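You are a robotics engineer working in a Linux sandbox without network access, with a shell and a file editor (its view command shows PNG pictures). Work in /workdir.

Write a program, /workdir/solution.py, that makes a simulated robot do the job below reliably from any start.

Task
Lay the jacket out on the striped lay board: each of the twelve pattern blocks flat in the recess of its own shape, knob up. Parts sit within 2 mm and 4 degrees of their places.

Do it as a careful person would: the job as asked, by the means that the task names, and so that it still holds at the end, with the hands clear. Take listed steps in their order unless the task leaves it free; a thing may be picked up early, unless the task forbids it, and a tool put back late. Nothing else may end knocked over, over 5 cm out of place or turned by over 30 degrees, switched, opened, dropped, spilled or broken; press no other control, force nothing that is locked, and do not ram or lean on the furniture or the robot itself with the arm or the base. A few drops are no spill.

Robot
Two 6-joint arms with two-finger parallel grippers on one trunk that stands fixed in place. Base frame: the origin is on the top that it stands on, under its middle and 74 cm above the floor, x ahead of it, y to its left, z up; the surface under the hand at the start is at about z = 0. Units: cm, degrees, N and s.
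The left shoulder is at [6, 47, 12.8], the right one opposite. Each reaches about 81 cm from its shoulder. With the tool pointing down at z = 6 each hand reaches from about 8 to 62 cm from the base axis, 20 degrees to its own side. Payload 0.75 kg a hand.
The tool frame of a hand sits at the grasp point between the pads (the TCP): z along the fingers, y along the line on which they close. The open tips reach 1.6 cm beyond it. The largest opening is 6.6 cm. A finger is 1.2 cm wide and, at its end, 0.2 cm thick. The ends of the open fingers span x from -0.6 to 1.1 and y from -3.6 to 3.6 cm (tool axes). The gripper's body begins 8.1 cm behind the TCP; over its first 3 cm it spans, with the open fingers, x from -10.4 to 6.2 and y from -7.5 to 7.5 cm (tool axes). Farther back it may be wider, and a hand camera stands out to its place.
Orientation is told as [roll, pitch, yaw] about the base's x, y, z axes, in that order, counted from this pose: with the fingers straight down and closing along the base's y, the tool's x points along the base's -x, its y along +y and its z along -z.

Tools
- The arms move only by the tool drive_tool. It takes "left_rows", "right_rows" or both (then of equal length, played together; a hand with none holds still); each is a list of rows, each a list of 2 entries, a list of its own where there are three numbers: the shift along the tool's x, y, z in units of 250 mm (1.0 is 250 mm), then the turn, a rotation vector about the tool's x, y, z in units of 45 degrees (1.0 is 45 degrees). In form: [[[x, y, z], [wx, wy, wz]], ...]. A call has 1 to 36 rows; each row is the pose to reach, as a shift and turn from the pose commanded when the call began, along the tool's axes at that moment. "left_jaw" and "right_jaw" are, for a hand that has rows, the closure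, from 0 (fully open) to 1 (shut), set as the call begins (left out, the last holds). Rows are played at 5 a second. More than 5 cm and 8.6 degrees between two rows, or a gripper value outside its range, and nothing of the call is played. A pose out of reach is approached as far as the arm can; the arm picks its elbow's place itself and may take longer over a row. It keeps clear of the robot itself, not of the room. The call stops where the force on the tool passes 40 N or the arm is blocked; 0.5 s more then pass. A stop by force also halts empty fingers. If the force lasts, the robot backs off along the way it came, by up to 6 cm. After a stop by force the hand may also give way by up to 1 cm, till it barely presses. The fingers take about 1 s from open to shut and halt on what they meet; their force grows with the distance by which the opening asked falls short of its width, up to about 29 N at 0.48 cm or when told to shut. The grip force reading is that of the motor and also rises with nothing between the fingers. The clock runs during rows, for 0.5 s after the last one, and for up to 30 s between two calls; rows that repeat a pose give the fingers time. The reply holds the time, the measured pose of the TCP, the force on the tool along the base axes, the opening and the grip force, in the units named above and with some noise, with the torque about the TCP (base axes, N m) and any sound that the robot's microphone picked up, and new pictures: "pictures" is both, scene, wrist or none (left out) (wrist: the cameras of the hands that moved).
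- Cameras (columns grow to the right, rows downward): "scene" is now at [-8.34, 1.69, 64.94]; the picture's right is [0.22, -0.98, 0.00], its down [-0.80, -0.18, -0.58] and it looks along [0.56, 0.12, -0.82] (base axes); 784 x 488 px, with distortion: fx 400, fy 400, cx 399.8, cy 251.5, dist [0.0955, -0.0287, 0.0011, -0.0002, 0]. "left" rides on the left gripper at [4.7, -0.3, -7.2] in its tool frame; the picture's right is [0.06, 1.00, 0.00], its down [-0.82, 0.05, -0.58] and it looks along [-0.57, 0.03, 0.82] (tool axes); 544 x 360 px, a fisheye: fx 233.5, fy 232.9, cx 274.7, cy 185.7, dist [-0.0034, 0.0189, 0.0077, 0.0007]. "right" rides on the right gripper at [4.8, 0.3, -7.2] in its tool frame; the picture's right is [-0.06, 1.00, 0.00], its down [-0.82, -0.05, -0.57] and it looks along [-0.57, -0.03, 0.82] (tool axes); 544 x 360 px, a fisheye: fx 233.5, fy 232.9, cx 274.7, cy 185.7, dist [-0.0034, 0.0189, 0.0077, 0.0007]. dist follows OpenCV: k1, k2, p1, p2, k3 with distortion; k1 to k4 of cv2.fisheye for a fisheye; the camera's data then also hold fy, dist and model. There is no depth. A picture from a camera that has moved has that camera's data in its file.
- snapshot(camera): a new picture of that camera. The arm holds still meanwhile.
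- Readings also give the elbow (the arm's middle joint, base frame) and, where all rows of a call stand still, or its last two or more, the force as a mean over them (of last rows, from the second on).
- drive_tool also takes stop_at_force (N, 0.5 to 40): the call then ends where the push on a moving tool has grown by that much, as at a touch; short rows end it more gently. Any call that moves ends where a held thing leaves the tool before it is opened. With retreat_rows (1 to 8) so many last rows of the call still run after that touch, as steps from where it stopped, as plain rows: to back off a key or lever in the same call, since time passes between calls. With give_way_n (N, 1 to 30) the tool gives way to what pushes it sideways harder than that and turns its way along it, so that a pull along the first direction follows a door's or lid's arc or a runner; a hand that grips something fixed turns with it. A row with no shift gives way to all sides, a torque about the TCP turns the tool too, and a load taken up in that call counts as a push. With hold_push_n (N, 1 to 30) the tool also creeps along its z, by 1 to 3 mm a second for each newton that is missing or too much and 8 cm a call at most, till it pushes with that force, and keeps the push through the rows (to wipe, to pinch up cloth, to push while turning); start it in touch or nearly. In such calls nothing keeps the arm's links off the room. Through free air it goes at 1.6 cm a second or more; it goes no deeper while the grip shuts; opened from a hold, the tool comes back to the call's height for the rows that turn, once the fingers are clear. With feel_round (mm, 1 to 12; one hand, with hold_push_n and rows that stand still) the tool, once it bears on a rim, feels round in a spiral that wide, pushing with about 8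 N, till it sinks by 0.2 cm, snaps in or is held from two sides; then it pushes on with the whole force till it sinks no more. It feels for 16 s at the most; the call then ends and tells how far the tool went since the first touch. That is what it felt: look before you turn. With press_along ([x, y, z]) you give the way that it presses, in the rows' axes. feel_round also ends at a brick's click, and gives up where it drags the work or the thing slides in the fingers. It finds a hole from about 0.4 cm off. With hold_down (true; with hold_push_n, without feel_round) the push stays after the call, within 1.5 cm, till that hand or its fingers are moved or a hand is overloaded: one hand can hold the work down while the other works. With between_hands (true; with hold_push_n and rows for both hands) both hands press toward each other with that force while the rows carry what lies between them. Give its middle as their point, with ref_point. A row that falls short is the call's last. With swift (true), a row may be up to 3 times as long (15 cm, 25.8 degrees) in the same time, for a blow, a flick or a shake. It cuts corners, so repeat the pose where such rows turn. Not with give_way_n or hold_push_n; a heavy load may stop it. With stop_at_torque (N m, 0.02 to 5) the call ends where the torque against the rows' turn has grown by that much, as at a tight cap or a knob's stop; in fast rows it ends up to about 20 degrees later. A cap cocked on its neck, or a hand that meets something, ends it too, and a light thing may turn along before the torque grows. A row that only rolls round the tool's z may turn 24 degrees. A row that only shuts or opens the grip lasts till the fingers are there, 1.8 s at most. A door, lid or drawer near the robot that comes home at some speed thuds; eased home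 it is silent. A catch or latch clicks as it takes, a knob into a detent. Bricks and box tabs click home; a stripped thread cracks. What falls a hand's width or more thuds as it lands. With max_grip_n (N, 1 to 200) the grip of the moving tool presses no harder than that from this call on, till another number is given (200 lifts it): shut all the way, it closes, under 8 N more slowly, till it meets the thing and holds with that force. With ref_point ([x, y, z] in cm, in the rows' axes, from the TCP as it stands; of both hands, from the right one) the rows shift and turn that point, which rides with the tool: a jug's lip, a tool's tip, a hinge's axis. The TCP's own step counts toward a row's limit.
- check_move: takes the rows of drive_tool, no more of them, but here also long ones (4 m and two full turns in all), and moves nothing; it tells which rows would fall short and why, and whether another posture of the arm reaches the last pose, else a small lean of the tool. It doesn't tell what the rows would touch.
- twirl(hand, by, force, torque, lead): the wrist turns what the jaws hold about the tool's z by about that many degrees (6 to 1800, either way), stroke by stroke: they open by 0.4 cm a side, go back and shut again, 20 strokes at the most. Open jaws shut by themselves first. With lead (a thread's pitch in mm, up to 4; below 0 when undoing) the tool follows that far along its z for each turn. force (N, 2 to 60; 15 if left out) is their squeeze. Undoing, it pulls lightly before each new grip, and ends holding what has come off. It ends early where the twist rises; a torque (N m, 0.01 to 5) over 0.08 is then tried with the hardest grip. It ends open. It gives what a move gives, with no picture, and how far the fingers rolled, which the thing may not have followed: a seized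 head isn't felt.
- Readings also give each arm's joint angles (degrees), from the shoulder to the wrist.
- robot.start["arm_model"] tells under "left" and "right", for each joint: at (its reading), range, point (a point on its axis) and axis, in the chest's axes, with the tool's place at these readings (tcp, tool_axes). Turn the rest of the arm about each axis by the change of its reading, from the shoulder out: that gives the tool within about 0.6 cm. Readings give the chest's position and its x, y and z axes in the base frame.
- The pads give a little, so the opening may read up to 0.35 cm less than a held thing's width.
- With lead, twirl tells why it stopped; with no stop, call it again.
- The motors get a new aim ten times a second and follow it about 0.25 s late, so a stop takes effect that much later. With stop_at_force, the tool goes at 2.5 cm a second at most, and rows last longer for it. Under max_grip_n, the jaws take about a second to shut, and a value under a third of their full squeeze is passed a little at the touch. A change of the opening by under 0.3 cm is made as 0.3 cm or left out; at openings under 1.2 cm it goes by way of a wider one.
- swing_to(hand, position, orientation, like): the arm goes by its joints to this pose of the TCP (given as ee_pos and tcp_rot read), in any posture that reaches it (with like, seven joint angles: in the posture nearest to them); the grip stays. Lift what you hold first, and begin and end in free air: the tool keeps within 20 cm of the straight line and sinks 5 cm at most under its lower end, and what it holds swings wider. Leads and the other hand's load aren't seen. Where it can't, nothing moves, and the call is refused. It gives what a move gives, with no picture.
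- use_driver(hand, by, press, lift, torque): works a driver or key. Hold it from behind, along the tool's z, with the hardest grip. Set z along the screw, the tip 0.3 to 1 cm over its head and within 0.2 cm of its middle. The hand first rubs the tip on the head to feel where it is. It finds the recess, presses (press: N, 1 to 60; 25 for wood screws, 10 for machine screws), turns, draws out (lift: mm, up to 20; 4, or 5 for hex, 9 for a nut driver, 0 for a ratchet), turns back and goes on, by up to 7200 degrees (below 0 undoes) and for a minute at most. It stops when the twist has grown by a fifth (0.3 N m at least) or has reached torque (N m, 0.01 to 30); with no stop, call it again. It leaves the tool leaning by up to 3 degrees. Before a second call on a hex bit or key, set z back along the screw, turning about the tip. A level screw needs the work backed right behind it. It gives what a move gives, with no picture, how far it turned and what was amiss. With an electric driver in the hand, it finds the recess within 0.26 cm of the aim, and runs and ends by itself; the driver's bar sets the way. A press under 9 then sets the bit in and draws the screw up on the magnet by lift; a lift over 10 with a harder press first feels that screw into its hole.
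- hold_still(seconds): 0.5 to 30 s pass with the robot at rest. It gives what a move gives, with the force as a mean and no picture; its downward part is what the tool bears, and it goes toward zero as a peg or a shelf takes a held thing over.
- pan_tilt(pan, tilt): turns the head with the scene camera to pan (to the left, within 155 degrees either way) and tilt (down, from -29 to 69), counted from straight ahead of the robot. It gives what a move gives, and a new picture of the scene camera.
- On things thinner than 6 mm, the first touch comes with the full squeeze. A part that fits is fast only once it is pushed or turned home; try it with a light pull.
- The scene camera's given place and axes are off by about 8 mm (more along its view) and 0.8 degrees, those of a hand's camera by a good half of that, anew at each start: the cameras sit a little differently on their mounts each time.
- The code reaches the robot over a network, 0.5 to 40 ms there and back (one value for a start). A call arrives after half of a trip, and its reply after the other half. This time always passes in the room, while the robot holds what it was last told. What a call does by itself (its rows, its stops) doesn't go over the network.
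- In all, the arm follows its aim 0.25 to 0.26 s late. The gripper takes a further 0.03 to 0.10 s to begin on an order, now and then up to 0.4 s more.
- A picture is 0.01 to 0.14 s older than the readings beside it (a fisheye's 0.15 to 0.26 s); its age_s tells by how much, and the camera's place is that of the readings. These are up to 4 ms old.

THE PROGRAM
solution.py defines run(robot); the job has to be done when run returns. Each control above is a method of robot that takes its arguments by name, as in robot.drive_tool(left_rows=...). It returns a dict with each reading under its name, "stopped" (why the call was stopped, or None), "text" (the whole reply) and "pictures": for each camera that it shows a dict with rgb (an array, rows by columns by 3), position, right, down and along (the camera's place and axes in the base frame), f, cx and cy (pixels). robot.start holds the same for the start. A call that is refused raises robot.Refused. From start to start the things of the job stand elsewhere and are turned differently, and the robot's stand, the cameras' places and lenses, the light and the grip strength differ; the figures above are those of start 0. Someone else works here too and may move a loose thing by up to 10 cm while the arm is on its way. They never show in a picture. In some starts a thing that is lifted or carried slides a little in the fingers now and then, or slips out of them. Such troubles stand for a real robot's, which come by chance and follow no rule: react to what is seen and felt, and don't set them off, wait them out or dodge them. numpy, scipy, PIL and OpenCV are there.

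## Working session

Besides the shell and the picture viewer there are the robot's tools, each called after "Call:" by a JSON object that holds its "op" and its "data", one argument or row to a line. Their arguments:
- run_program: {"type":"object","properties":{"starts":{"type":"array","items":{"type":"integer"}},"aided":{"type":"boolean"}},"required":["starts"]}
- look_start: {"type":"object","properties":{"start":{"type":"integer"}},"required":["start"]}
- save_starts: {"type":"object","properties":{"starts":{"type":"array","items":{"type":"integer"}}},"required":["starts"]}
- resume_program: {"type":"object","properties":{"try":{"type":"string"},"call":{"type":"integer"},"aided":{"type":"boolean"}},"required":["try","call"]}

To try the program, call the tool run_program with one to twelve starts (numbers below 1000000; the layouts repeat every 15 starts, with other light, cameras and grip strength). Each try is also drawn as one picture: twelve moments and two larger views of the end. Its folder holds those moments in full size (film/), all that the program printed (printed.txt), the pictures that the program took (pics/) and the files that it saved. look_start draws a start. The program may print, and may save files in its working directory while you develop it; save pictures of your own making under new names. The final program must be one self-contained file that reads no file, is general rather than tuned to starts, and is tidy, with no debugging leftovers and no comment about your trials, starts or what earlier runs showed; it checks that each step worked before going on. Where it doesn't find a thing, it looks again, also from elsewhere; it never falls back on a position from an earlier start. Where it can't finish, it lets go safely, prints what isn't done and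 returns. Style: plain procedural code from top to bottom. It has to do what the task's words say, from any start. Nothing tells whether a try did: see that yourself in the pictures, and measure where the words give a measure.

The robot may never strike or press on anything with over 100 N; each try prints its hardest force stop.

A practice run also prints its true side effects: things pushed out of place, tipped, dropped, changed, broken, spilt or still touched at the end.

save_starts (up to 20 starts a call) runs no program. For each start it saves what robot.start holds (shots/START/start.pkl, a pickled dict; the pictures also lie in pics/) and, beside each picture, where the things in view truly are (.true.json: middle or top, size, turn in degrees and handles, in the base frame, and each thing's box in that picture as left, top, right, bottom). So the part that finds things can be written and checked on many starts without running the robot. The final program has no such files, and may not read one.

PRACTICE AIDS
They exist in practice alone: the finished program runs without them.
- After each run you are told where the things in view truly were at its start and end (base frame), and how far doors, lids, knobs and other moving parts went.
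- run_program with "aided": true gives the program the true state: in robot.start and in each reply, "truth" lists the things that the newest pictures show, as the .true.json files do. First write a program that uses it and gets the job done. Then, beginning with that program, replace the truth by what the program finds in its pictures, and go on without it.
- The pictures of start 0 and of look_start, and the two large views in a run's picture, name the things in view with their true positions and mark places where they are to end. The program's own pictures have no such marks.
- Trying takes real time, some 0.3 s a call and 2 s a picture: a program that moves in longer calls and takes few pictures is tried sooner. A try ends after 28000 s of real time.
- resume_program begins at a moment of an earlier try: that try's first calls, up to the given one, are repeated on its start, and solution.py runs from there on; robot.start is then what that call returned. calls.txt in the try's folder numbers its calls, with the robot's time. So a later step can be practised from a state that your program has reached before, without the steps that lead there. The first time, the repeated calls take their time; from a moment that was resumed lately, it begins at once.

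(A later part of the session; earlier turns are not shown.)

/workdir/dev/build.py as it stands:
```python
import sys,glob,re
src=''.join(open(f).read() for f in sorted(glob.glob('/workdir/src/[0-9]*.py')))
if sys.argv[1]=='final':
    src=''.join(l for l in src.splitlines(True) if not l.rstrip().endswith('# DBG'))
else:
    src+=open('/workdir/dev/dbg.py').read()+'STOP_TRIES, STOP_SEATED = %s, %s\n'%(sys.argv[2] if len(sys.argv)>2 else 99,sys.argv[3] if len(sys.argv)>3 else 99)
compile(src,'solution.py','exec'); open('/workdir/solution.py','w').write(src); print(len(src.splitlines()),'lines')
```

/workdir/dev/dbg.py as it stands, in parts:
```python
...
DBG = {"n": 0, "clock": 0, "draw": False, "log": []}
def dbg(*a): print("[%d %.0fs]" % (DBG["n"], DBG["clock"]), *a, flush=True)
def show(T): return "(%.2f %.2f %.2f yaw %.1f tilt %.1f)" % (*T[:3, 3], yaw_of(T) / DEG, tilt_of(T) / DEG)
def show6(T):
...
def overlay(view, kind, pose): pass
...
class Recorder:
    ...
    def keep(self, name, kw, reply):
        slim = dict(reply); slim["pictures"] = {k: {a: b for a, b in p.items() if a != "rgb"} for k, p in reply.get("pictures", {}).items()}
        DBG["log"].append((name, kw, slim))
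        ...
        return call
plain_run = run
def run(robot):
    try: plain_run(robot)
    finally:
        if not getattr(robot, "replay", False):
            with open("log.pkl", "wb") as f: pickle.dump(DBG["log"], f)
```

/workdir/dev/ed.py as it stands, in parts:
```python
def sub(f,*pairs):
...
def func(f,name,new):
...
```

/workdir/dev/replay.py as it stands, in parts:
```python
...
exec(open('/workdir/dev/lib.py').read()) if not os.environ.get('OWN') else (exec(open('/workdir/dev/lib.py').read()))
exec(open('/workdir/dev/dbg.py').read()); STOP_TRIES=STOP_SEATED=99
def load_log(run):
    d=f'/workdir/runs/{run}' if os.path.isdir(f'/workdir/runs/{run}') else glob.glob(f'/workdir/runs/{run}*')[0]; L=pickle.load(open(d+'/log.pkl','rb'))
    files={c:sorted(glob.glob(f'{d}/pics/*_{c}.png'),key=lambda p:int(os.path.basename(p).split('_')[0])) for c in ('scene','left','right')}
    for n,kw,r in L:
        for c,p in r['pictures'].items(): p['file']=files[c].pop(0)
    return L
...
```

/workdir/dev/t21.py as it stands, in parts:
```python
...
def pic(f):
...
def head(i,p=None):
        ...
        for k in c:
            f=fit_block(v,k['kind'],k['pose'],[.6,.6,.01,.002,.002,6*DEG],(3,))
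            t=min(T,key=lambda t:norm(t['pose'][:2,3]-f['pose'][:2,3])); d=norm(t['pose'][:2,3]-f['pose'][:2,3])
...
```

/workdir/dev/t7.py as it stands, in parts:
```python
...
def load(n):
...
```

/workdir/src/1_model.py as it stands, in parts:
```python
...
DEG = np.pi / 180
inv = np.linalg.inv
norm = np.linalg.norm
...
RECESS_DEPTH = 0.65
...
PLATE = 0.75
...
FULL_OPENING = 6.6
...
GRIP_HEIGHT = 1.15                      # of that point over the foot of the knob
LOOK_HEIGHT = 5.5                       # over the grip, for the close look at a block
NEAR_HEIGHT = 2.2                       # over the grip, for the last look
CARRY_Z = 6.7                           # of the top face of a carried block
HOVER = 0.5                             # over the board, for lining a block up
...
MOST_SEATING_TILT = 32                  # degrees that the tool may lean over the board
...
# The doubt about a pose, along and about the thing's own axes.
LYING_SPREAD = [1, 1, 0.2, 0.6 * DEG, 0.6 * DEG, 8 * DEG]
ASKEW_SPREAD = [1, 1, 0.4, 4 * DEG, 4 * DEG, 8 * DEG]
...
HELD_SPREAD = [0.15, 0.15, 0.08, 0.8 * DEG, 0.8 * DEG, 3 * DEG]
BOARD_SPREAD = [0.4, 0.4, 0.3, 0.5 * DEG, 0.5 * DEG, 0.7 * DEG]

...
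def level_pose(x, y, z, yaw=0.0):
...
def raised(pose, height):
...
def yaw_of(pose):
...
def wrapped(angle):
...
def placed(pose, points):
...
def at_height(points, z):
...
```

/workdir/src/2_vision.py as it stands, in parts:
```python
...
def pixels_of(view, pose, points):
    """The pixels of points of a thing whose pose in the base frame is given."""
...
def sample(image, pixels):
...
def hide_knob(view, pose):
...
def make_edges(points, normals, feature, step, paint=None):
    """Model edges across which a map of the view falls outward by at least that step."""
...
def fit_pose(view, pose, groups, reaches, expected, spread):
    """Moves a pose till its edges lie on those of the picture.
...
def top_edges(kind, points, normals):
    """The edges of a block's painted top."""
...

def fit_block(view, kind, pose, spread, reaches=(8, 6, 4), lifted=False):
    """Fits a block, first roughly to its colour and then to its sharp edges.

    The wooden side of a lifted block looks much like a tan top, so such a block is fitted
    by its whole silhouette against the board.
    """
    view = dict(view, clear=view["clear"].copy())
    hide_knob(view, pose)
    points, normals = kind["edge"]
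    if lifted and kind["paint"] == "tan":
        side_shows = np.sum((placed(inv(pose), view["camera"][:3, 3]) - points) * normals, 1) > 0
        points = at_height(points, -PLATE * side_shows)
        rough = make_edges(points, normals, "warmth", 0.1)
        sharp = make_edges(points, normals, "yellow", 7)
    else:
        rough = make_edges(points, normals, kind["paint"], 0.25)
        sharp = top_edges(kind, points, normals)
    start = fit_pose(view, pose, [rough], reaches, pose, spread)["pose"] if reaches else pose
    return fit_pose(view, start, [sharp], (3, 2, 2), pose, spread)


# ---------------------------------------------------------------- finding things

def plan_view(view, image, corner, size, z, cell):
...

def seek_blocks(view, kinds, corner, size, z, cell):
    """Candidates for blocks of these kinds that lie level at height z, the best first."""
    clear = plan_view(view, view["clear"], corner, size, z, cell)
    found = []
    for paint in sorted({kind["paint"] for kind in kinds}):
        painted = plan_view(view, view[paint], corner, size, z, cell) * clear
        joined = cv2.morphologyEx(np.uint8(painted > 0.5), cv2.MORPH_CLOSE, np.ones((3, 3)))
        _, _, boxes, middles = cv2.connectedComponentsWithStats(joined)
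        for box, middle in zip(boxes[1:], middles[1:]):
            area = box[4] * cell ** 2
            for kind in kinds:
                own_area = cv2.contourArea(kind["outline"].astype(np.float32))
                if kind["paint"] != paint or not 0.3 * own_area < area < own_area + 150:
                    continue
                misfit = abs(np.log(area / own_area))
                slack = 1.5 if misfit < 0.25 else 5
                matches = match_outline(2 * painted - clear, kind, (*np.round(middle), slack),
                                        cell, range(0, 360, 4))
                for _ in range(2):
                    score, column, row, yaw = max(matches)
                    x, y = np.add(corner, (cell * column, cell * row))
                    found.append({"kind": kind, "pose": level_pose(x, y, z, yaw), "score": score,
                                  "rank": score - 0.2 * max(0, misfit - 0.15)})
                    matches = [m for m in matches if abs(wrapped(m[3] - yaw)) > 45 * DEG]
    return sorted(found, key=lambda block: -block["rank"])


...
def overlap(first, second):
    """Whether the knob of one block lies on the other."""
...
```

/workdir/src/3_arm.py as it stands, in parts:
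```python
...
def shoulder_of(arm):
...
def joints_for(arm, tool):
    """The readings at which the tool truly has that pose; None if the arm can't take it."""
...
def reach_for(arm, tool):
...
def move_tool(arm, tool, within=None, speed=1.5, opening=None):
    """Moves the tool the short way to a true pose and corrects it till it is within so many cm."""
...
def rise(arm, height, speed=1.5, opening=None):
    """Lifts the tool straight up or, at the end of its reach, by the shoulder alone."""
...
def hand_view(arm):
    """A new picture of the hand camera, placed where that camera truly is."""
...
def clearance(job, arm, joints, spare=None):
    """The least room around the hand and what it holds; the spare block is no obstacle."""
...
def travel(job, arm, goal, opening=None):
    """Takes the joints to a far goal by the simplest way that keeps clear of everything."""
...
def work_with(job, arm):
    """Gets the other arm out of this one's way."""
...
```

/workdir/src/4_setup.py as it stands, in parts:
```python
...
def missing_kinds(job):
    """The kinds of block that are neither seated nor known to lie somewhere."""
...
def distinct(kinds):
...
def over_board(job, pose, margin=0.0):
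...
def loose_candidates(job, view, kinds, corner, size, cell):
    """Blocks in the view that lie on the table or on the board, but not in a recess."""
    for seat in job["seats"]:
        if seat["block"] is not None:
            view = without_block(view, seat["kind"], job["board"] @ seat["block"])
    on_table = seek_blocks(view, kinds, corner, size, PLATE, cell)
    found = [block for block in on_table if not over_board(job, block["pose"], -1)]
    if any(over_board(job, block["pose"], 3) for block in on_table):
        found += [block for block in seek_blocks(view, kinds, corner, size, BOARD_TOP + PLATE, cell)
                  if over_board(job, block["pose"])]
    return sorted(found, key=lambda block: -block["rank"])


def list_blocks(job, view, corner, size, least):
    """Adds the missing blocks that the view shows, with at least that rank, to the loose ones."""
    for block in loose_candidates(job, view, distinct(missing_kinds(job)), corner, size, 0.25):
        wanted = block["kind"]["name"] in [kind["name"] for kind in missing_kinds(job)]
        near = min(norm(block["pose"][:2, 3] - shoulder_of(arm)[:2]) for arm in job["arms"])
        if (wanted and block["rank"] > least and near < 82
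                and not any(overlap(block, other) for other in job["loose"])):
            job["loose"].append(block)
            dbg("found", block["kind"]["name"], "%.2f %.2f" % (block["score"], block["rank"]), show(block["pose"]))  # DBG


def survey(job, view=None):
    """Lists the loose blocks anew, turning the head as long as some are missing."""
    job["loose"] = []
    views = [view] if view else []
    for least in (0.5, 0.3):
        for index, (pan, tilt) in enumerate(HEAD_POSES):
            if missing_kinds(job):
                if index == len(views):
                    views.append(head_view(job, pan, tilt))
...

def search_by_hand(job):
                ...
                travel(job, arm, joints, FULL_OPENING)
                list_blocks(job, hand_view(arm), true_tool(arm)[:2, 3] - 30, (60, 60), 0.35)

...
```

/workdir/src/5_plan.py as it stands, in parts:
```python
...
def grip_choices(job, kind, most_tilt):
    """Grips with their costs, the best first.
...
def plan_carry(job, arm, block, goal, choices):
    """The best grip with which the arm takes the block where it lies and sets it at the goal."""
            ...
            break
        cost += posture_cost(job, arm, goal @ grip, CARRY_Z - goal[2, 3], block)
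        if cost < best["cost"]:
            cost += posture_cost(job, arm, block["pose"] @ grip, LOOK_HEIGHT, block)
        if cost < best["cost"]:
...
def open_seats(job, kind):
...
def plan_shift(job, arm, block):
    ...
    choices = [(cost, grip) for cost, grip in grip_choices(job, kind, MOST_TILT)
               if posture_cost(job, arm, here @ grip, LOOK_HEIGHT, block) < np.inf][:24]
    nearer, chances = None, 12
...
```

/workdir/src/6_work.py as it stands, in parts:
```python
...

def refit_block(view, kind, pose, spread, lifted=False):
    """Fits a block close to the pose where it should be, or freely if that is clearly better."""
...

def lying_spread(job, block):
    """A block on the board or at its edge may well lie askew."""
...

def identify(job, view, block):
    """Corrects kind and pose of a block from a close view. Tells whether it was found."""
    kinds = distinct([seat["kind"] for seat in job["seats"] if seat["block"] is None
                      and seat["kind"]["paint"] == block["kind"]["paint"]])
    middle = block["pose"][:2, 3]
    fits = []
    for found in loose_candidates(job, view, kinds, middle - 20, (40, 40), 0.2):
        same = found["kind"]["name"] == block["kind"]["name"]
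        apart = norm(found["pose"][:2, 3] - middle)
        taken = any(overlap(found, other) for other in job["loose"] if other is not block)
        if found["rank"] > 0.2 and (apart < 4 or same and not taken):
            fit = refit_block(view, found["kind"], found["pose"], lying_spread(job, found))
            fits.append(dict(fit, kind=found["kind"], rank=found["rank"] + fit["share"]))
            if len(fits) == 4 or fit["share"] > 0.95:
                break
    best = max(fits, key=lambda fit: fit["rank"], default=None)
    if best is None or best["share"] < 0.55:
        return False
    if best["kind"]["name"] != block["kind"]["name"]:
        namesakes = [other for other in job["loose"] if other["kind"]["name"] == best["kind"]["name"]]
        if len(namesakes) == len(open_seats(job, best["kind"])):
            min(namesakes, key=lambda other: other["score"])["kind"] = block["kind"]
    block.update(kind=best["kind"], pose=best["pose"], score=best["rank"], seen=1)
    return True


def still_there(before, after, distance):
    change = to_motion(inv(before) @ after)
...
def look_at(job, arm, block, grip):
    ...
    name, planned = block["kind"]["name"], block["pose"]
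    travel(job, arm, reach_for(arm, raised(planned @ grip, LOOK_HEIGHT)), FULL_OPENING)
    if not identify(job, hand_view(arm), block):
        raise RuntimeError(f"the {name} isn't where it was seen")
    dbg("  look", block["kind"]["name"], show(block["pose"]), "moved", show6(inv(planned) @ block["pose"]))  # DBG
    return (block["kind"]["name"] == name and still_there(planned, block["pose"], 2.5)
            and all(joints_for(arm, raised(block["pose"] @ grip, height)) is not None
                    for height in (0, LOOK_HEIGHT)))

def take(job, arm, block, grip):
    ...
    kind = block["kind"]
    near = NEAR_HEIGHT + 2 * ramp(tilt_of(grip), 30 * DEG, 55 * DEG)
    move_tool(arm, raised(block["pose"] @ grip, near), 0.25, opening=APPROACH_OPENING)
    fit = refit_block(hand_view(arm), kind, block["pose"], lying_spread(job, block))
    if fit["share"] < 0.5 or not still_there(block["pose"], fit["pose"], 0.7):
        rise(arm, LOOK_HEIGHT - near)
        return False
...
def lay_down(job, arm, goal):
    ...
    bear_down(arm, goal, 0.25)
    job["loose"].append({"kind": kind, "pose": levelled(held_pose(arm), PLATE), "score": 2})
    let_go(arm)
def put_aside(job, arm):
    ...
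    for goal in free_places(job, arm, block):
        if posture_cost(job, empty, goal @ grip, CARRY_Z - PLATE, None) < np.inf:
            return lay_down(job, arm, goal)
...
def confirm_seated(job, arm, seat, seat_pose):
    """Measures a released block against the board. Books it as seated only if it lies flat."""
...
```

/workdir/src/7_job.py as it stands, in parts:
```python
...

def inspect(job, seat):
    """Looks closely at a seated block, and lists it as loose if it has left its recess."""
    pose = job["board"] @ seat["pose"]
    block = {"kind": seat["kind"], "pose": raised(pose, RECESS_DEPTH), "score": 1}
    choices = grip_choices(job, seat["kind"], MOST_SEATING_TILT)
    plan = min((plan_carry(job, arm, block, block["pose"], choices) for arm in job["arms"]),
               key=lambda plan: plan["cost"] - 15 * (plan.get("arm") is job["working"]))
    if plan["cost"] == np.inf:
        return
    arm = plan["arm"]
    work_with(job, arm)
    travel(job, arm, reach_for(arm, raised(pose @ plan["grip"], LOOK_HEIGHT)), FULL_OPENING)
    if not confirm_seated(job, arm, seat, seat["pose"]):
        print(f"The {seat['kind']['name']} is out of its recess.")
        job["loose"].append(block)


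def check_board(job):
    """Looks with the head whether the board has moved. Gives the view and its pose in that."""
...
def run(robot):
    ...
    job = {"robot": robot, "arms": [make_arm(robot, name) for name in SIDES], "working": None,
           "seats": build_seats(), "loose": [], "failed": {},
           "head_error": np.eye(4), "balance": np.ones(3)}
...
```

View /workdir/v/a.png

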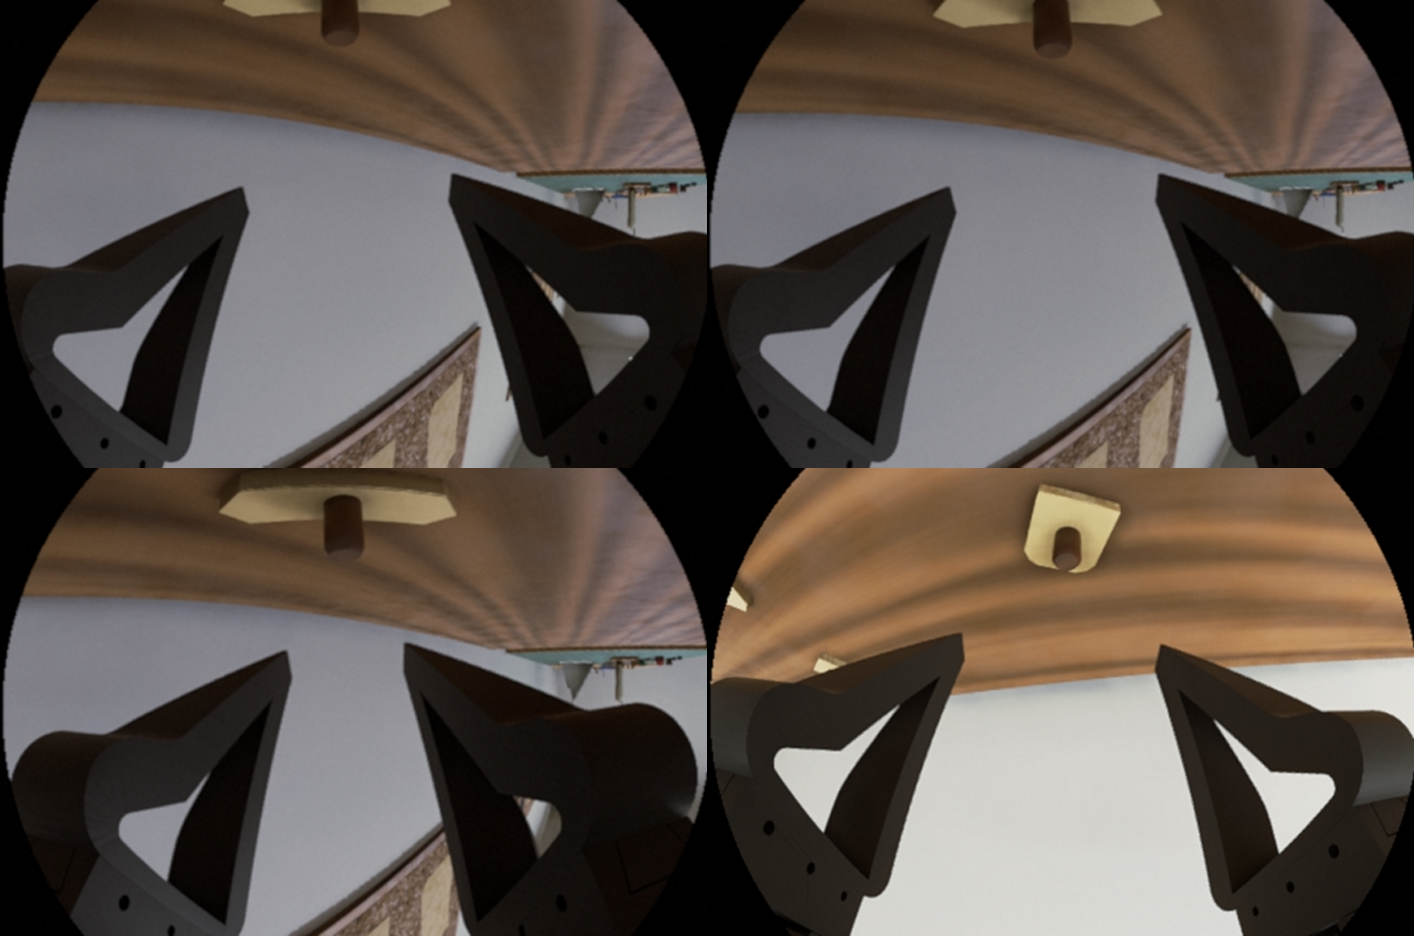

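```bash
cd /workdir; python3 - <<'E'
import sys; sys.path.insert(0,'dev')
from ed import sub,func
func('2_vision.py','fit_block','''
def fit_block(view, kind, pose, spread, reaches=(8, 6, 4), lifted=False):
    """Fits a block, first roughly, within those reaches, and then to its sharp edges.

    The wooden side of a lifted block looks much like a tan top, so such a block is fitted
    by its whole silhouette against the board.
    """
    view = dict(view, clear=view["clear"].copy())
    hide_knob(view, pose)
    points, normals = kind["edge"]
    if lifted and kind["paint"] == "tan":
        side_shows = np.sum((placed(inv(pose), view["camera"][:3, 3]) - points) * normals, 1) > 0
        points = at_height(points, -PLATE * side_shows)
        coloured = make_edges(points, normals, "warmth", 0.1)
        sharp = make_edges(points, normals, "yellow", 7)
    else:
        coloured = make_edges(points, normals, kind["paint"], 0.25)
        sharp = top_edges(kind, points, normals)
    starts = [fit_pose(view, pose, [rough], reaches, pose, spread)["pose"]
              for rough in (coloured, sharp) if reaches] or [pose]
    return max((fit_pose(view, start, [sharp], (3, 2, 2), pose, spread) for start in starts),
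               key=lambda fit: fit["count"])
''')
sub('2_vision.py','''    """Candidates for blocks of these kinds that lie level at height z, the best first."""''','''    """Candidates for blocks of these kinds that lie level at height z."""''',
'''                    found.append({"kind": kind, "pose": level_pose(x, y, z, yaw), "score": score,
                                  "rank": score - 0.2 * max(0, misfit - 0.15)})
''','''                    score -= 0.2 * max(0, misfit - 0.15)
                    if score > 0.2:
                        found.append(judge(view, kind, level_pose(x, y, z, yaw), score))
''','''    return sorted(found, key=lambda block: -block["rank"])
''','''    return found
''','''def seek_blocks(''','''def judge(view, kind, pose, score):
    """Sharpens a candidate and ranks it, up to 1, by its colour, its edges and its dark knob."""
    pixels_per_cm = view["f"] / norm(pose[:3, 3] - view["camera"][:3, 3])
    reach = round(max(3, 0.4 * pixels_per_cm))
    fit = fit_block(view, kind, pose, LEVEL_SPREAD, (reach, max(3, reach - 3)))
    knob, top = (np.median(sample(view["bright"], pixels_of(view, fit["pose"], points)))
                 for points in ([(0, 0, 0.5), (0, 0, 0.8), (0, 0, 1.1)], 0.75 * kind["edge"][0]))
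    pallor = max(0, knob / (top + 1) - 0.4)
    return {"kind": kind, "pose": fit["pose"], "rank": (score + 2 * fit["share"] - 2 * pallor) / 3}


def seek_blocks(''')
sub('1_model.py','LYING_SPREAD =','LEVEL_SPREAD = [0.6, 0.6, 0.1, 0.1 * DEG, 0.1 * DEG, 6 * DEG]\nLYING_SPREAD =')
func('4_setup.py','list_blocks','''
def list_blocks(job, view, corner, size, least):
    """Adds the missing blocks that the view shows, with at least that rank, to the loose ones.

    Where a close look has found nothing before, only a very clear block is believed.
    """
    for block in loose_candidates(job, view, distinct(missing_kinds(job)), corner, size, 0.25):
        place = block["pose"][:2, 3]
        wanted = block["kind"]["name"] in [kind["name"] for kind in missing_kinds(job)]
        near = min(norm(place - shoulder_of(arm)[:2]) for arm in job["arms"]) < 82
        doubtful = any(norm(place - bare) < 3 for bare in job["bare"])
        if (wanted and near and block["rank"] > (0.75 if doubtful else least)
                and not any(overlap(block, other) for other in job["loose"])):
            job["loose"].append(block)
            dbg("found", block["kind"]["name"], "%.2f" % block["rank"], show(block["pose"]))  # DBG
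''')
sub('4_setup.py','for least in (0.5, 0.3):','for least in (0.62, 0.42):','(60, 60), 0.35)','(60, 60), 0.42)')
func('5_plan.py','posture_cost','''
def backed_off(tool, distance):
    """The tool drawn away from its grip, half upward and half along its own axis."""
    return raised(tool @ level_pose(0, 0, -distance / 2), distance / 2)


def taking_poses(tool):
    return [tool, raised(tool, CARRY_Z - PLATE), backed_off(tool, LOOK_DISTANCE)]


def laying_poses(goal, grip):
    return [goal @ grip, raised(goal @ grip, CARRY_Z - goal[2, 3])]


def posture_cost(job, arm, tools, spare):
    """How awkward it is to hold the tool in these poses; infinite if it can't be done."""
    cost, postures = 0, []
    for tool in tools:
        postures.append(joints_for(arm, tool))
        if postures[-1] is None:
            return np.inf
        _, shoulder, elbow, roll, pitch, spin = np.abs(postures[-1] / DEG)
        if shoulder > 78.5 or elbow < 13 or roll > 80 or not 10 < pitch < 119 or spin > 162:
            return np.inf
        cost += (0.5 * max(0, 40 - elbow) + 0.2 * max(0, roll - 40)
                 + 0.5 * max(0, 30 - pitch) + 0.2 * max(0, spin - 130)) / len(tools)
    room = [clearance(job, arm, joints, spare) for joints in postures]
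    return cost + 5 * max(0, 2.5 - min(room[1:])) if min(room) > 0.5 else np.inf
''')
sub('5_plan.py','posture_cost(job, arm, goal @ grip, CARRY_Z - goal[2, 3], block)','posture_cost(job, arm, laying_poses(goal, grip), block)',
'posture_cost(job, arm, block["pose"] @ grip, LOOK_HEIGHT, block)','posture_cost(job, arm, taking_poses(block["pose"] @ grip), block)',
'posture_cost(job, arm, here @ grip, LOOK_HEIGHT, block)','posture_cost(job, arm, taking_poses(here @ grip), block)')
sub('1_model.py','LOOK_HEIGHT = 5.5                       # over the grip, for the close look at a block\nNEAR_HEIGHT = 2.2                       # over the grip, for the last look\n',
'LOOK_DISTANCE = 6.0                     # from the grip, for the close look at a block\nNEAR_DISTANCE = 2.3                     # from the grip, for the last look\n')
func('6_work.py','refit_block','''
def refit_block(view, kind, pose, spread, enough=0.85, lifted=False):
    """Fits a block close to where it should be or, if too little agrees with that, freely."""
    close = fit_block(view, kind, pose, spread, lifted=lifted)
    dbg("   fit", kind["name"], close["count"], "%.2f" % close["share"], show6(inv(pose) @ close["pose"]))  # DBG
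    overlay(view, kind, close["pose"])  # DBG
    if close["share"] > enough:
        return close
    free = fit_block(view, kind, pose, FREE_SPREAD, (20, 14, 10, 7, 5, 4), lifted)
    dbg("      free", free["count"], "%.2f" % free["share"], show6(inv(pose) @ free["pose"]))  # DBG
    return free if free["share"] > max(0.55, close["share"] + 0.12) else close
''')
sub('1_model.py','BOARD_SPREAD =','FREE_SPREAD = [0.6, 0.6, 0.6, 8 * DEG, 8 * DEG, 8 * DEG]\nBOARD_SPREAD =')
func('6_work.py','lying_spread','''
def refit_loose(job, view, block):
    """Fits a loose block. One on the board or at its edge may well lie askew."""
    if over_board(job, block["pose"], block["kind"]["radius"] / 2):
        return refit_block(view, block["kind"], block["pose"], ASKEW_SPREAD)
    return refit_block(view, block["kind"], block["pose"], LYING_SPREAD, enough=0.65)
''')
func('6_work.py','identify','''
def identify(job, view, block):
    """Corrects kind and pose of a block from a close view. Tells whether it was found."""
    kinds = distinct([seat["kind"] for seat in job["seats"] if seat["block"] is None
                      and seat["kind"]["paint"] == block["kind"]["paint"]])
    middle = block["pose"][:2, 3]
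    fits = []
    for found in loose_candidates(job, view, kinds, middle - 20, (40, 40), 0.2):
        same = found["kind"]["name"] == block["kind"]["name"]
        taken = any(overlap(found, other) for other in job["loose"] if other is not block)
        if found["rank"] > 0.2 and (norm(found["pose"][:2, 3] - middle) < 4 or same and not taken):
            fit = refit_loose(job, view, found)
            fits.append(dict(fit, kind=found["kind"], rank=found["rank"] + fit["share"]))
            dbg("    candidate", found["kind"]["name"], "%.2f" % found["rank"])  # DBG
            if len(fits) == 4 or fit["share"] > 0.95:
                break
    best = max(fits, key=lambda fit: fit["rank"], default=None)
    if best is None or best["share"] < 0.55:
        return False
    if best["kind"]["name"] != block["kind"]["name"]:
        namesakes = [other for other in job["loose"]
                     if other["kind"]["name"] == best["kind"]["name"]]
        if len(namesakes) == len(open_seats(job, best["kind"])):
            min(namesakes, key=lambda other: other["rank"])["kind"] = block["kind"]
    block.update(kind=best["kind"], pose=best["pose"], rank=best["rank"], seen=True)
    return True
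''')
sub('6_work.py','raised(planned @ grip, LOOK_HEIGHT)','backed_off(planned @ grip, LOOK_DISTANCE)',
'''        raise RuntimeError(f"the {name} isn't where it was seen")''','''        job["bare"].append(planned[:2, 3])
        raise RuntimeError(f"the {name} isn't where it was seen")''',
'''            and all(joints_for(arm, raised(block["pose"] @ grip, height)) is not None
                    for height in (0, LOOK_HEIGHT)))''','''            and all(joints_for(arm, tool) is not None
                    for tool in taking_poses(block["pose"] @ grip)))''',
'near = NEAR_HEIGHT + 2 *','near = NEAR_DISTANCE + 2 *','move_tool(arm, raised(block["pose"] @ grip, near)','move_tool(arm, backed_off(block["pose"] @ grip, near)',
'refit_block(hand_view(arm), kind, block["pose"], lying_spread(job, block))','refit_loose(job, hand_view(arm), block)','rise(arm, LOOK_HEIGHT - near)','rise(arm, LOOK_DISTANCE - near)',
'"score": 2}','"rank": 2}','posture_cost(job, empty, goal @ grip, CARRY_Z - PLATE, None)','posture_cost(job, empty, laying_poses(goal, grip), None)')
func('7_job.py','inspect','''
def inspect(job, seat):
    """Looks closely at a seated block, and lists it as loose if it has left its recess."""
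    pose = job["board"] @ seat["pose"]
    block = {"kind": seat["kind"], "pose": raised(pose, RECESS_DEPTH), "rank": 1}
    choices = grip_choices(job, seat["kind"], MOST_SEATING_TILT)
    plans = [plan_carry(dict(job, seats=[]), arm, block, pose, choices) for arm in job["arms"]]
    plan = min(plans, key=lambda plan: plan["cost"] - 15 * (plan.get("arm") is job["working"]))
    if plan["cost"] == np.inf:
        raise RuntimeError(f"no hand gets near the seated {seat['kind']['name']}")
    arm = plan["arm"]
    work_with(job, arm)
    above = backed_off(block["pose"] @ plan["grip"], LOOK_DISTANCE)
    travel(job, arm, reach_for(arm, above), FULL_OPENING)
    if not confirm_seated(job, arm, seat, seat["pose"]):
        print(f"The {seat['kind']['name']} is out of its recess.")
        job["loose"].append(block)
''')
sub('7_job.py','"loose": [], "failed": {},','"loose": [], "bare": [], "failed": {},')
sub('/workdir/dev/dbg.py','''        slim = dict(reply); slim["pictures"] =''','''        slim = {k: v for k, v in reply.items() if k in ("stopped", "clock") or k.split("_", 1)[-1] in ("joint angles", "ee_pos", "tcp_rot", "grip_width", "grasp_force", "ft_force")}; slim["text"] = ""; kw = sorted(kw)
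        slim["pictures"] =''','''            with open("log.pkl", "wb") as f: pickle.dump(DBG["log"], f)
''','''            import lzma, base64, json
            print("LOG", base64.b64encode(lzma.compress(json.dumps(DBG["log"], default=lambda a: np.asarray(a).tolist()).encode())).decode())
            print(" " * 2500)
''')
sub('/workdir/dev/replay.py','''L=pickle.load(open(d+'/log.pkl','rb'))''','''import lzma,base64; L=json.loads(lzma.decompress(base64.b64decode([l for l in open(d+'/printed.txt') if l.startswith('LOG ')][0][4:])))''')
E
grep -n "LOOK_HEIGHT\|NEAR_HEIGHT\|\"score\"" src/*.py; cat > dev/t23.py <<'E'
import sys; A=sys.argv[1:]; __name__='x'
exec(open('/workdir/dev/t21.py').read()); exec(open('/workdir/dev/dbg.py').read().replace('plain_run = run','plain_run=0')); dbg=lambda *a:0
for i in A:
    p=None
    if ':' in i: i,f=i.split(':'); p=pic(f)
    v,B,T=head(int(i),p); job={'board':B,'seats':seats,'loose':[],'bare':[],'arms':[{'side':1},{'side':-1}]}; t0=time.time()
    out=[]
    for least in (.62,.42):
        n=len(job['loose'])
        if missing_kinds(job): list_blocks(job,v,(-35,-70),(120,140),least)
        for b in job['loose'][n:]:
            t=min(T,key=lambda t:norm(t['pose'][:2,3]-b['pose'][:2,3])); d=norm(t['pose'][:2,3]-b['pose'][:2,3]); dy=abs(wrapped(yaw_of(b['pose'])-yaw_of(t['pose'])))/DEG
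            if 'belt' in t['kind']['name']: dy=min(dy,180-dy)
            if d>1 or dy>8 or t['kind']['name']!=b['kind']['name']: out.append('%s/%s r%.2f d%.1f y%d'%(b['kind']['name'],t['kind']['name'],b['rank'],d,dy))
    print(i,len(job['loose']),'%.0fs'%(time.time()-t0),*out,flush=True)
E
(OMP_NUM_THREADS=1 python3 dev/t23.py $(seq 0 27) & OMP_NUM_THREADS=1 python3 dev/t23.py $(seq 28 54) 4:runs/009_start4/pics/038_scene.png; wait) | sort -n | tr '\n' ';'; echo; (for g in "0 1 2 3 4 5 6" "7 8 9 10 11 12 13 14"; do OMP_NUM_THREADS=1 python3 dev/tplan.py $g & done; wait) 2>&1 | sort -n | sed -E 's/\| [a-z]+:[lr] t[0-9]+ h-?[0-9]+ \|/|/g; s/\| [a-z]+:[lr] t[0-9]+ h-?[0-9]+ \|/|/g;s/\| [a-z]+:[lr] t[0-9]+ h-?[0-9]+ \|/|/g'
```

```text
0 11 8s;1 12 7s tan pocket/green forepart r0.53 d29.7 y14;2 10 5s;3 12 11s;4 10 6s tan pocket/tan pocket r0.73 d0.2 y82;4 12 6s tan pocket/tan pocket r0.77 d0.1 y75 tan pocket/tan pocket r0.64 d0.3 y79;5 10 5s;6 10 5s;7 11 4s;8 9 5s;9 12 6s;10 11 6s tan pocket/tan pocket r0.59 d0.3 y161;11 12 6s;12 9 5s;13 12 5s;14 12 5s;15 9 4s;16 10 5s;17 11 5s;18 12 9s;19 11 5s tan pocket/tan pocket r0.68 d0.4 y84;20 11 5s tan pocket/tan pocket r0.55 d0.6 y76;21 10 4s tan pocket/tan pocket r0.70 d0.1 y90;22 12 5s;23 9 5s;24 12 6s tan pocket/tan pocket r0.52 d0.8 y91;25 10 5s;26 12 6s;27 11 11s tan collar/tan collar r0.56 d0.6 y8;28 12 14s;29 12 5s;30 10 5s;31 11 5s;32 10 7s;33 12 14s;34 11 6s tan pocket/tan pocket r0.55 d0.3 y97 tan pocket/green forepart r0.46 d30.9 y64;35 11 5s tan pocket/tan pocket r0.73 d0.5 y166;36 11 5s;37 11 6s;38 10 5s;39 11 5s tan pocket/tan pocket r0.83 d0.1 y173 tan collar/tan collar r0.44 d0.4 y12;40 12 7s tan pocket/tan pocket r0.61 d0.6 y91;41 12 5s;42 10 8s;43 12 7s;44 12 4s;45 11 6s tan pocket/tan pocket r0.87 d0.6 y179;46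 10 4s;47 11 5s tan pocket/tan pocket r0.42 d0.3 y171;48 12 9s;49 11 6s tan pocket/tan pocket r0.75 d0.3 y83;50 11 6s tan pocket/tan pocket r0.61 d0.1 y32 tan undersleeve/tan undersleeve r0.43 d0.6 y176;51 11 5s;52 11 4s;53 9 5s tan pocket/tan pocket r0.54 d0.2 y167;54 9 6s;
0 6s max 1 tsl:l t0 h90 | tun:l t24 h-30 | tpo:l t48 h0 SHIFT [69.64 16.  ]->[ 44. -12.] | tpo:r t0 h90
1 3s max 0 tbe:r t0 h-90 | tba:r t8 h-100 | tco:r t48 h70 SHIFT [64.72 -1.33]->[ 47. -12.] | tco:r t0 h-90
2 2s max 0 tba:r t0 h90 | tsl:l t32 h-70 | tpo:r t44 h-90 SHIFT [ 70.11 -13.06]->[ 53. -24.] | tbe:r t60 h-80 SHIFT [67.5 -1.8]->[ 53. -24.] | tbe:r t0 h90
3 5s max 1 tsl:l t0 h-90 | gsl:r t28 h130 | tbe:r t36 h80 SHIFT [56.   0.7]->[14.  0.] | tba:r t0 h-120 SHIFT [ 40.92 -23.88]->[11. -3.] | tba:l t0 h90
4 4s max 1 tba:r t0 h-90 | gfo:l t24 h-130 | tpo:l t28 h10 SHIFT [67.24 17.83]->[53. 24.] | tpo:r t60 h10 SHIFT [72.74 -8.82]->[53. 12.] | tpo:l t8 h-80
5 4s max 0 gba:l t0 h-90 | tbe:r t12 h-120 | tpo:l t40 h-140 SHIFT [60.48  5.34]->[50. -9.] | tpo:r t8 h-80
6 3s max 0 tfo:r t0 h90 | tpo:l t16 h-30 | tco:r t32 h40 SHIFT [63.38 -9.03]->[ 50. -21.] | tbe:l t44 h-80 SHIFT [61.5  0.2]->[50. 15.] | tbe:l t0 h-90
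7 4s max 1 gba:l t0 h90 | tsl:l t0 h-90 | tun:l t40 h-110 SHIFT [61.87 10.53]->[ 47. -12.] | tpo:l t0 h140 SHIFT [46.5   8.56]->[8. 9.] | tpo:r t8 h-90
8 6s max 1 tfo:r t0 h90 | tpo:r t12 h-80 | tpo:l t28 h100 SHIFT [57.16  5.53]->[53. 12.] | tpo:l t16 h0
9 6s max 1 tsl:l t0 h90 | tba:r t20 h-110 | tbe:r t44 h140 SHIFT [64.1 -2.8]->[ 50. -12.] | tbe:r t0 h-100
10 4s max 0 tba:r t0 h-90 | tco:r t16 h140 | gba:l t24 h-60 SHIFT [60.56 14.43]->[56. 18.] | tpo:l t32 h-20 SHIFT [61.84  6.53]->[47. 15.] | tpo:l t0 h-50
11 6s max 1 tfo:r t0 h-90 | tsl:l t24 h30 | tco:l t20 h-110 SHIFT [63.64 23.63]->[11.  3.] | tun:r t48 h60 SHIFT [63.21 -5.54]->[ 47. -15.] | tun:r t0 h90
12 5s max 1 gba:l t0 h-90 | tbe:r t20 h-20 | tco:l t40 h-90 SHIFT [62.13  3.51]->[50. 12.] | tco:l t0 h90
13 7s max 1 gun:l t0 h90 | gfo:r t20 h-120 | gba:r t0 h-90 SHIFT [ 10.5  -29.02]->[11. -9.] | gba:l t0 h90
14 5s max 1 gba:l t0 h-90 | gun:r t16 h130 | tba:r t0 h90 SHIFT [ 40.18 -29.32]->[20. -9.] | tba:l t4 h-80
```

```bash
cd /workdir; python3 dev/build.py dev 8; cat > dev/sum.py <<'E'
import sys,glob,re
for d in sorted(glob.glob('/workdir/runs/%s*'%sys.argv[1]),key=lambda d:int(d.split('start')[-1])):
    L=[l.rstrip() for l in open(d+'/printed.txt') if not l.startswith('LOG ') and l.strip()]
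    n=lambda s:sum(s in l for l in L)
    print('==',d.split('/')[-1],'plans',n('PLAN'),'bearing',n('bearing'),'stirred',n('stirred'),'hoverF',n('hover miss False'),'|',L[-1][:150])
    for k,l in enumerate(L[:-1]):
        if not l.startswith('[') or '!!' in l: print('    ',L[k-1].split(']')[0][:12] if not l.startswith('[') else '',l[:200])
E
```

```text
1681 lines
```

Call:
{"op": "run_program", "data": {
  "starts": [4,5,6,7,8,9,10,11,12,13,14,15]
}}

```text
start 4: the program ran to its end; ended at 758 s after 371 calls; force stops 0; side effects: none; picture: runs/012_start4/film.png
truly, at the start (base frame, cm): lay board middle [29.4, -6.2, 1.2], turned 90.0 degrees; forepart block middle [24.4, -41.3, 1.4], turned -105.0 degrees; backpart block middle [45.2, 23.6, 1.4], turned -86.0 degrees; backpart block middle [51.0, -34.2, 1.4], turned 97.0 degrees; forepart block middle [18.0, 28.2, 1.4], turned 155.0 degrees; sleeve block middle [33.5, 31.3, 1.4], turned -83.0 degrees; undersleeve block middle [65.2, -34.4, 1.4], turned -180.0 degrees; collar block middle [58.2, -4.8, 1.4], turned 134.0 degrees; belt block middle [59.2, -20.4, 1.4], turned 18.0 degrees; undersleeve block middle [50.5, 37.8, 1.4], turned 169.0 degrees; sleeve block middle [42.2, -40.8, 1.4], turned -91.0 degrees; pocket block middle [72.8, -8.8, 1.4], turned -160.0 degrees; pocket block middle [67.3, 17.8, 1.4], turned 148.0 degrees
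truly, at the end (base frame, cm): lay board middle [29.4, -6.2, 1.2], turned 90.0 degrees; forepart block middle [38.8, -16.1, 3.0], turned 90.0 degrees; backpart block middle [32.5, -16.2, 3.0], turned -90.0 degrees; backpart block middle [26.4, -16.2, 3.0], turned 90.0 degrees; forepart block middle [20.1, -16.3, 3.0], turned -90.0 degrees; sleeve block middle [39.6, -1.2, 3.0], turned -90.0 degrees; undersleeve block middle [34.8, -2.0, 3.0], turned 90.0 degrees; collar block middle [31.0, -2.6, 3.0], turned 90.0 degrees; belt block middle [27.7, -3.1, 3.0], turned -89.0 degrees; undersleeve block middle [23.9, -2.0, 3.0], turned -90.0 degrees; sleeve block middle [19.3, -1.3, 3.0], turned 90.0 degrees; pocket block middle [72.8, -8.8, 1.4], turned -160.0 degrees; pocket block middle [25.8, 8.5, 3.0], turned -90.0 degrees
0.01>
[362 726s] found tan pocket 0.64 (72.93 -9.07 0.76 yaw 99.1 tilt 0.0)
[362 726s]    head sees tan forepart 1.00
[362 726s]    head sees green forepart 1.00
[362 726s]    head sees green backpart 1.00
[362 726s]    head sees tan backpart 1.00
[362 726s]    head sees tan sleeve 1.00
[362 726s]    head sees green sleeve 1.00
[362 726s]    head sees green undersleeve 0.98
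[362 726s]    head sees tan undersleeve 0.92
[362 726s]    head sees tan collar 1.00
[362 726s]    head sees tan belt 0.99
[362 726s]    head sees tan pocket 1.00
[362 726s] PLAN tan pocket right tilt 60 heading -70 shift (72.93 -9.07 0.76 yaw 99.1 tilt 0.0) -> (26.00 27.00 0.75 yaw 144.5 tilt 0.0)
[364 733s]    fit tan pocket 77 0.95 <0.4 0.0 -0.1 mm -0.39 0.20 -0.01>
[364 733s]     candidate tan pocket 0.79
[364 733s]   look tan pocket (73.11 -8.98 0.53 yaw 20.3 tilt 0.5) moved <0.5 -1.9 -2.3 mm -0.20 0.46 -78.89>
[366 741s] check board 1387 0.97 <0.1 -0.5 -0.2 mm -0.01 0.06 -0.01>
[367 742s] found tan pocket 0.64 (72.65 -9.06 0.77 yaw -77.1 tilt 0.0)
[367 742s]    head sees tan forepart 1.00
[367 742s]    head sees green forepart 1.00
[367 742s]    head sees green backpart 1.00
[367 742s]    head sees tan backpart 1.00
[367 742s]    head sees tan sleeve 1.00
[367 742s]    head sees green sleeve 1.00
[367 742s]    head sees green undersleeve 0.98
[367 742s]    head sees tan undersleeve 0.93
[367 742s]    head sees tan collar 0.99
[367 742s]    head sees tan belt 0.99
[367 742s]    head sees tan pocket 1.00
[367 742s] PLAN tan pocket right tilt 60 heading 100 shift (72.65 -9.06 0.77 yaw -77.1 tilt 0.0) -> (26.00 27.00 0.75 yaw -31.9 tilt 0.0)
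[369 750s]    fit tan pocket 77 0.95 <0.3 0.0 -0.2 mm -0.23 0.18 -0.01>
[369 750s]     candidate tan pocket 0.85
[369 750s]   look tan pocket (73.20 -8.99 0.54 yaw 20.1 tilt 0.3) moved <0.6 5.5 -2.3 mm -0.35 -0.06 97.28>
[371 758s] check board 1396 0.98 <0.1 -0.5 -0.1 mm -0.01 0.05 0.01>
[371 758s] found tan pocket 0.63 (72.94 -9.09 0.76 yaw -79.6 tilt 0.0)
[371 758s]    head sees tan forepart 1.00
[371 758s]    head sees green forepart 1.00
[371 758s]    head sees green backpart 1.00
[371 758s]    head sees tan backpart 1.00
[371 758s]    head sees tan sleeve 1.00
[371 758s]    head sees green sleeve 1.00
[371 758s]    head sees green undersleeve 0.99
[371 758s]    head sees tan undersleeve 0.94
[371 758s]    head sees tan collar 1.00
[371 758s]    head sees tan belt 1.00
[371 758s]    head sees tan pocket 1.00
Not in their recesses: tan pocket.

start 5: the program ran to its end; ended at 827 s after 427 calls; force stops 0; side effects: none; picture: runs/012_start5/film.png
truly, at the start (base frame, cm): lay board middle [32.1, -8.3, 1.2], turned -84.0 degrees; forepart block middle [22.2, -40.3, 1.4], turned 87.0 degrees; backpart block middle [46.9, 23.2, 1.4], turned -114.0 degrees; backpart block middle [45.6, -39.1, 1.4], turned 97.0 degrees; forepart block middle [26.2, 24.0, 1.4], turned -85.0 degrees; sleeve block middle [35.2, 20.9, 1.4], turned -82.0 degrees; undersleeve block middle [53.1, -33.6, 1.4], turned -91.0 degrees; collar block middle [55.9, -19.8, 1.4], turned -1.0 degrees; belt block middle [65.4, -37.5, 1.4], turned 155.0 degrees; undersleeve block middle [65.4, 25.6, 1.4], turned -139.0 degrees; sleeve block middle [30.4, -37.7, 1.4], turned -87.0 degrees; pocket block middle [64.2, -46.7, 1.4], turned -154.0 degrees; pocket block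 middle [60.5, 5.4, 1.4], turned -109.0 degrees
truly, at the end (base frame, cm): lay board middle [32.1, -8.3, 1.2], turned -84.0 degrees; forepart block middle [21.8, 0.7, 3.0], turned -84.0 degrees; backpart block middle [28.1, 1.4, 3.0], turned 96.0 degrees; backpart block middle [34.2, 2.1, 3.0], turned -84.0 degrees; forepart block middle [40.5, 2.5, 3.0], turned 96.0 degrees; sleeve block middle [22.5, -14.3, 3.0], turned 96.0 degrees; undersleeve block middle [27.2, -13.0, 3.0], turned -84.0 degrees; collar block middle [30.8, -12.0, 3.0], turned -84.0 degrees; belt block middle [34.1, -11.2, 3.0], turned 96.0 degrees; undersleeve block middle [37.9, -12.0, 3.0], turned 96.0 degrees; sleeve block middle [42.7, -12.2, 3.0], turned -84.0 degrees; pocket block middle [37.0, -22.6, 3.0], turned 96.0 degrees; pocket block middle [30.0, -23.3, 3.0], turned -84.0 degrees
 0.00 0.04>
[393 768s]   bearing <0.4 -0.6 2.9 mm -0.23 -0.19 0.05> ('F', [0.4, 1.0, 2.5])
[394 770s]   pressed <0.6 -0.8 -0.6 mm -0.33 -0.28 0.06> ('F', [-1.7, -0.8, 14.3])
[399 777s]    fit tan pocket 92 1.00 <0.6 -0.7 -0.9 mm -0.33 0.57 0.00>
[399 777s]   confirm <0.6 -0.7 -0.9 mm -0.33 0.57 0.00>
[401 780s]    fit tan pocket 93 1.00 <0.3 -0.5 -0.7 mm 0.14 0.18 0.09>
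[401 780s]   confirm <0.3 -0.5 -0.7 mm 0.14 0.18 0.09>
[403 782s]    fit tan pocket 92 0.99 <-0.1 -0.2 -1.2 mm -0.13 -0.09 0.31>
[403 782s]   confirm <-0.1 -0.2 -1.2 mm -0.13 -0.09 0.31>
[405 785s]    fit tan sleeve 197 1.00 <0.6 -0.1 -0.4 mm -0.61 -0.50 0.07>
[405 785s]   confirm <0.6 -0.1 -0.4 mm -0.61 -0.50 0.07>
[407 787s]    fit green undersleeve 160 0.99 <-0.0 0.6 -0.9 mm -1.68 0.02 0.07>
[407 787s]   confirm <-0.0 0.6 -0.9 mm -1.68 0.02 0.07>
[409 790s]    fit green sleeve 197 1.00 <-0.1 0.1 -0.4 mm -1.21 -0.19 0.06>
[409 790s]   confirm <-0.1 0.1 -0.4 mm -1.21 -0.19 0.06>
[411 793s]    fit tan undersleeve 161 1.00 <0.9 0.6 -0.8 mm -0.71 -0.28 0.29>
[411 793s]   confirm <0.9 0.6 -0.8 mm -0.71 -0.28 0.29>
[413 795s]    fit tan collar 122 0.97 <0.2 -0.1 -0.9 mm -1.22 -0.10 0.17>
[413 795s]   confirm <0.2 -0.1 -0.9 mm -1.22 -0.10 0.17>
[415 797s]    fit tan belt 102 0.98 <-0.8 -0.1 -0.5 mm -0.26 0.19 0.24>
[415 797s]   confirm <-0.8 -0.1 -0.5 mm -0.26 0.19 0.24>
[417 800s]    fit green backpart 252 1.00 <-0.8 0.3 -0.5 mm -1.68 0.07 0.01>
[417 800s]   confirm <-0.8 0.3 -0.5 mm -1.68 0.07 0.01>
[419 803s]    fit green forepart 262 1.00 <0.3 0.8 -0.4 mm -0.22 -0.16 0.01>
[419 803s]   confirm <0.3 0.8 -0.4 mm -0.22 -0.16 0.01>
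[421 806s]    fit tan forepart 252 0.99 <0.7 -0.5 -0.4 mm -0.45 0.18 0.05>
[421 806s]   confirm <0.7 -0.5 -0.4 mm -0.45 0.18 0.05>
[424 816s]    fit tan backpart 249 1.00 <-1.0 0.3 -0.6 mm 1.84 0.01 -0.00>
[424 816s]   confirm <-1.0 0.3 -0.6 mm 1.84 0.01 -0.00>
[427 827s] check board 1360 0.96 <-0.1 0.2 -0.1 mm 0.13 0.05 -0.04>
[427 827s]    head sees tan forepart 0.97
[427 827s]    head sees green forepart 1.00
[427 827s]    head sees green backpart 1.00
[427 827s]    head sees tan backpart 1.00
[427 827s]    head sees tan sleeve 0.99
[427 827s]    head sees green sleeve 1.00
[427 827s]    head sees green undersleeve 0.99
[427 827s]    head sees tan undersleeve 0.97
[427 827s]    head sees tan collar 0.99
[427 827s]    head sees tan belt 0.99
[427 827s]    head sees tan pocket 1.00
[427 827s]    head sees tan pocket 1.00
All twelve blocks lie flat in their recesses.

start 6: the program ran to its end; ended at 808 s after 407 calls; force stops 0; side effects: none; picture: runs/012_start6/film.png
truly, at the start (base frame, cm): lay board middle [27.2, -4.6, 1.2], turned 10.0 degrees; forepart block middle [31.5, -44.5, 1.4], turned -63.0 degrees; backpart block middle [42.9, 24.7, 1.4], turned -88.0 degrees; backpart block middle [70.6, -30.3, 1.4], turned -95.0 degrees; forepart block middle [16.8, 25.3, 1.4], turned 136.0 degrees; sleeve block middle [30.3, 25.9, 1.4], turned -95.0 degrees; undersleeve block middle [56.8, -46.5, 1.4], turned -17.0 degrees; collar block middle [63.4, -9.1, 1.4], turned 9.0 degrees; belt block middle [61.5, 0.2, 1.4], turned 25.0 degrees; undersleeve block middle [54.4, 30.6, 1.4], turned 122.0 degrees; sleeve block middle [30.1, -31.0, 1.4], turned 172.0 degrees; pocket block middle [43.9, -34.9, 1.4], turned -61.0 degrees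; pocket block middle [55.2, 8.4, 1.4], turned 164.0 degrees
truly, at the end (base frame, cm): lay board middle [27.2, -4.6, 1.2], turned 10.0 degrees; forepart block middle [19.0, -15.7, 3.0], turned 10.0 degrees; backpart block middle [17.9, -9.5, 3.0], turned -170.0 degrees; backpart block middle [16.8, -3.3, 3.0], turned 10.0 degrees; forepart block middle [15.6, 2.9, 3.0], turned -170.0 degrees; sleeve block middle [33.9, -13.8, 3.0], turned -170.0 degrees; undersleeve block middle [32.3, -9.2, 3.0], turned 10.0 degrees; collar block middle [31.0, -5.5, 3.0], turned 10.0 degrees; belt block middle [30.1, -2.3, 3.0], turned 11.0 degrees; undersleeve block middle [30.3, 1.5, 3.0], turned -170.0 degrees; sleeve block middle [30.3, 6.4, 3.0], turned 10.0 degrees; pocket block middle [42.4, -5.5, 3.0], turned 11.0 degrees; pocket block middle [41.1, 1.6, 3.0], turned -170.0 degrees
 [2.6, -6.2, 11.1])
[372 731s]   stirred <-0.6 -1.0 0.8 mm -0.21 -0.29 -0.07> ('F', [-2.4, 4.9, 0.1])
[373 733s]   pressed <-1.2 0.2 0.4 mm 0.09 -0.09 0.20> ('F', [0.2, 0.5, 7.1])
[378 740s]    fit tan belt 102 1.00 <-0.8 0.1 -0.6 mm 0.28 -0.14 0.28>
[378 740s]   confirm <-0.8 0.1 -0.6 mm 0.28 -0.14 0.28>
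[381 753s]    fit tan forepart 249 1.00 <-0.2 -0.8 -0.2 mm -0.44 0.24 0.25>
[381 753s]   confirm <-0.2 -0.8 -0.2 mm -0.44 0.24 0.25>
[383 756s]    fit tan sleeve 197 1.00 <0.2 -0.7 -0.3 mm -0.56 0.20 0.15>
[383 756s]   confirm <0.2 -0.7 -0.3 mm -0.56 0.20 0.15>
[385 759s]    fit green backpart 253 1.00 <-0.2 -0.7 0.2 mm -0.81 0.27 0.14>
[385 759s]   confirm <-0.2 -0.7 0.2 mm -0.81 0.27 0.14>
[387 762s]    fit green undersleeve 160 1.00 <-0.0 -0.6 -0.2 mm -0.47 -0.04 0.02>
[387 762s]   confirm <-0.0 -0.6 -0.2 mm -0.47 -0.04 0.02>
[390 772s]    fit tan pocket 93 1.00 <-0.2 0.1 -0.4 mm 0.03 0.06 0.62>
[390 772s]   confirm <-0.2 0.1 -0.4 mm 0.03 0.06 0.62>
[393 782s]    fit tan collar 122 1.00 <-0.3 0.8 -0.4 mm -0.27 -0.18 -0.05>
[393 782s]   confirm <-0.3 0.8 -0.4 mm -0.27 -0.18 -0.05>
[395 785s]    fit tan backpart 253 1.00 <0.4 0.9 -0.4 mm -0.67 0.09 0.20>
[395 785s]   confirm <0.4 0.9 -0.4 mm -0.67 0.09 0.20>
[397 788s]    fit tan belt 103 1.00 <-0.7 -0.1 -0.3 mm -0.36 0.27 0.26>
[397 788s]   confirm <-0.7 -0.1 -0.3 mm -0.36 0.27 0.26>
[399 790s]    fit tan undersleeve 159 0.99 <0.0 0.1 -0.6 mm -0.66 -0.29 0.16>
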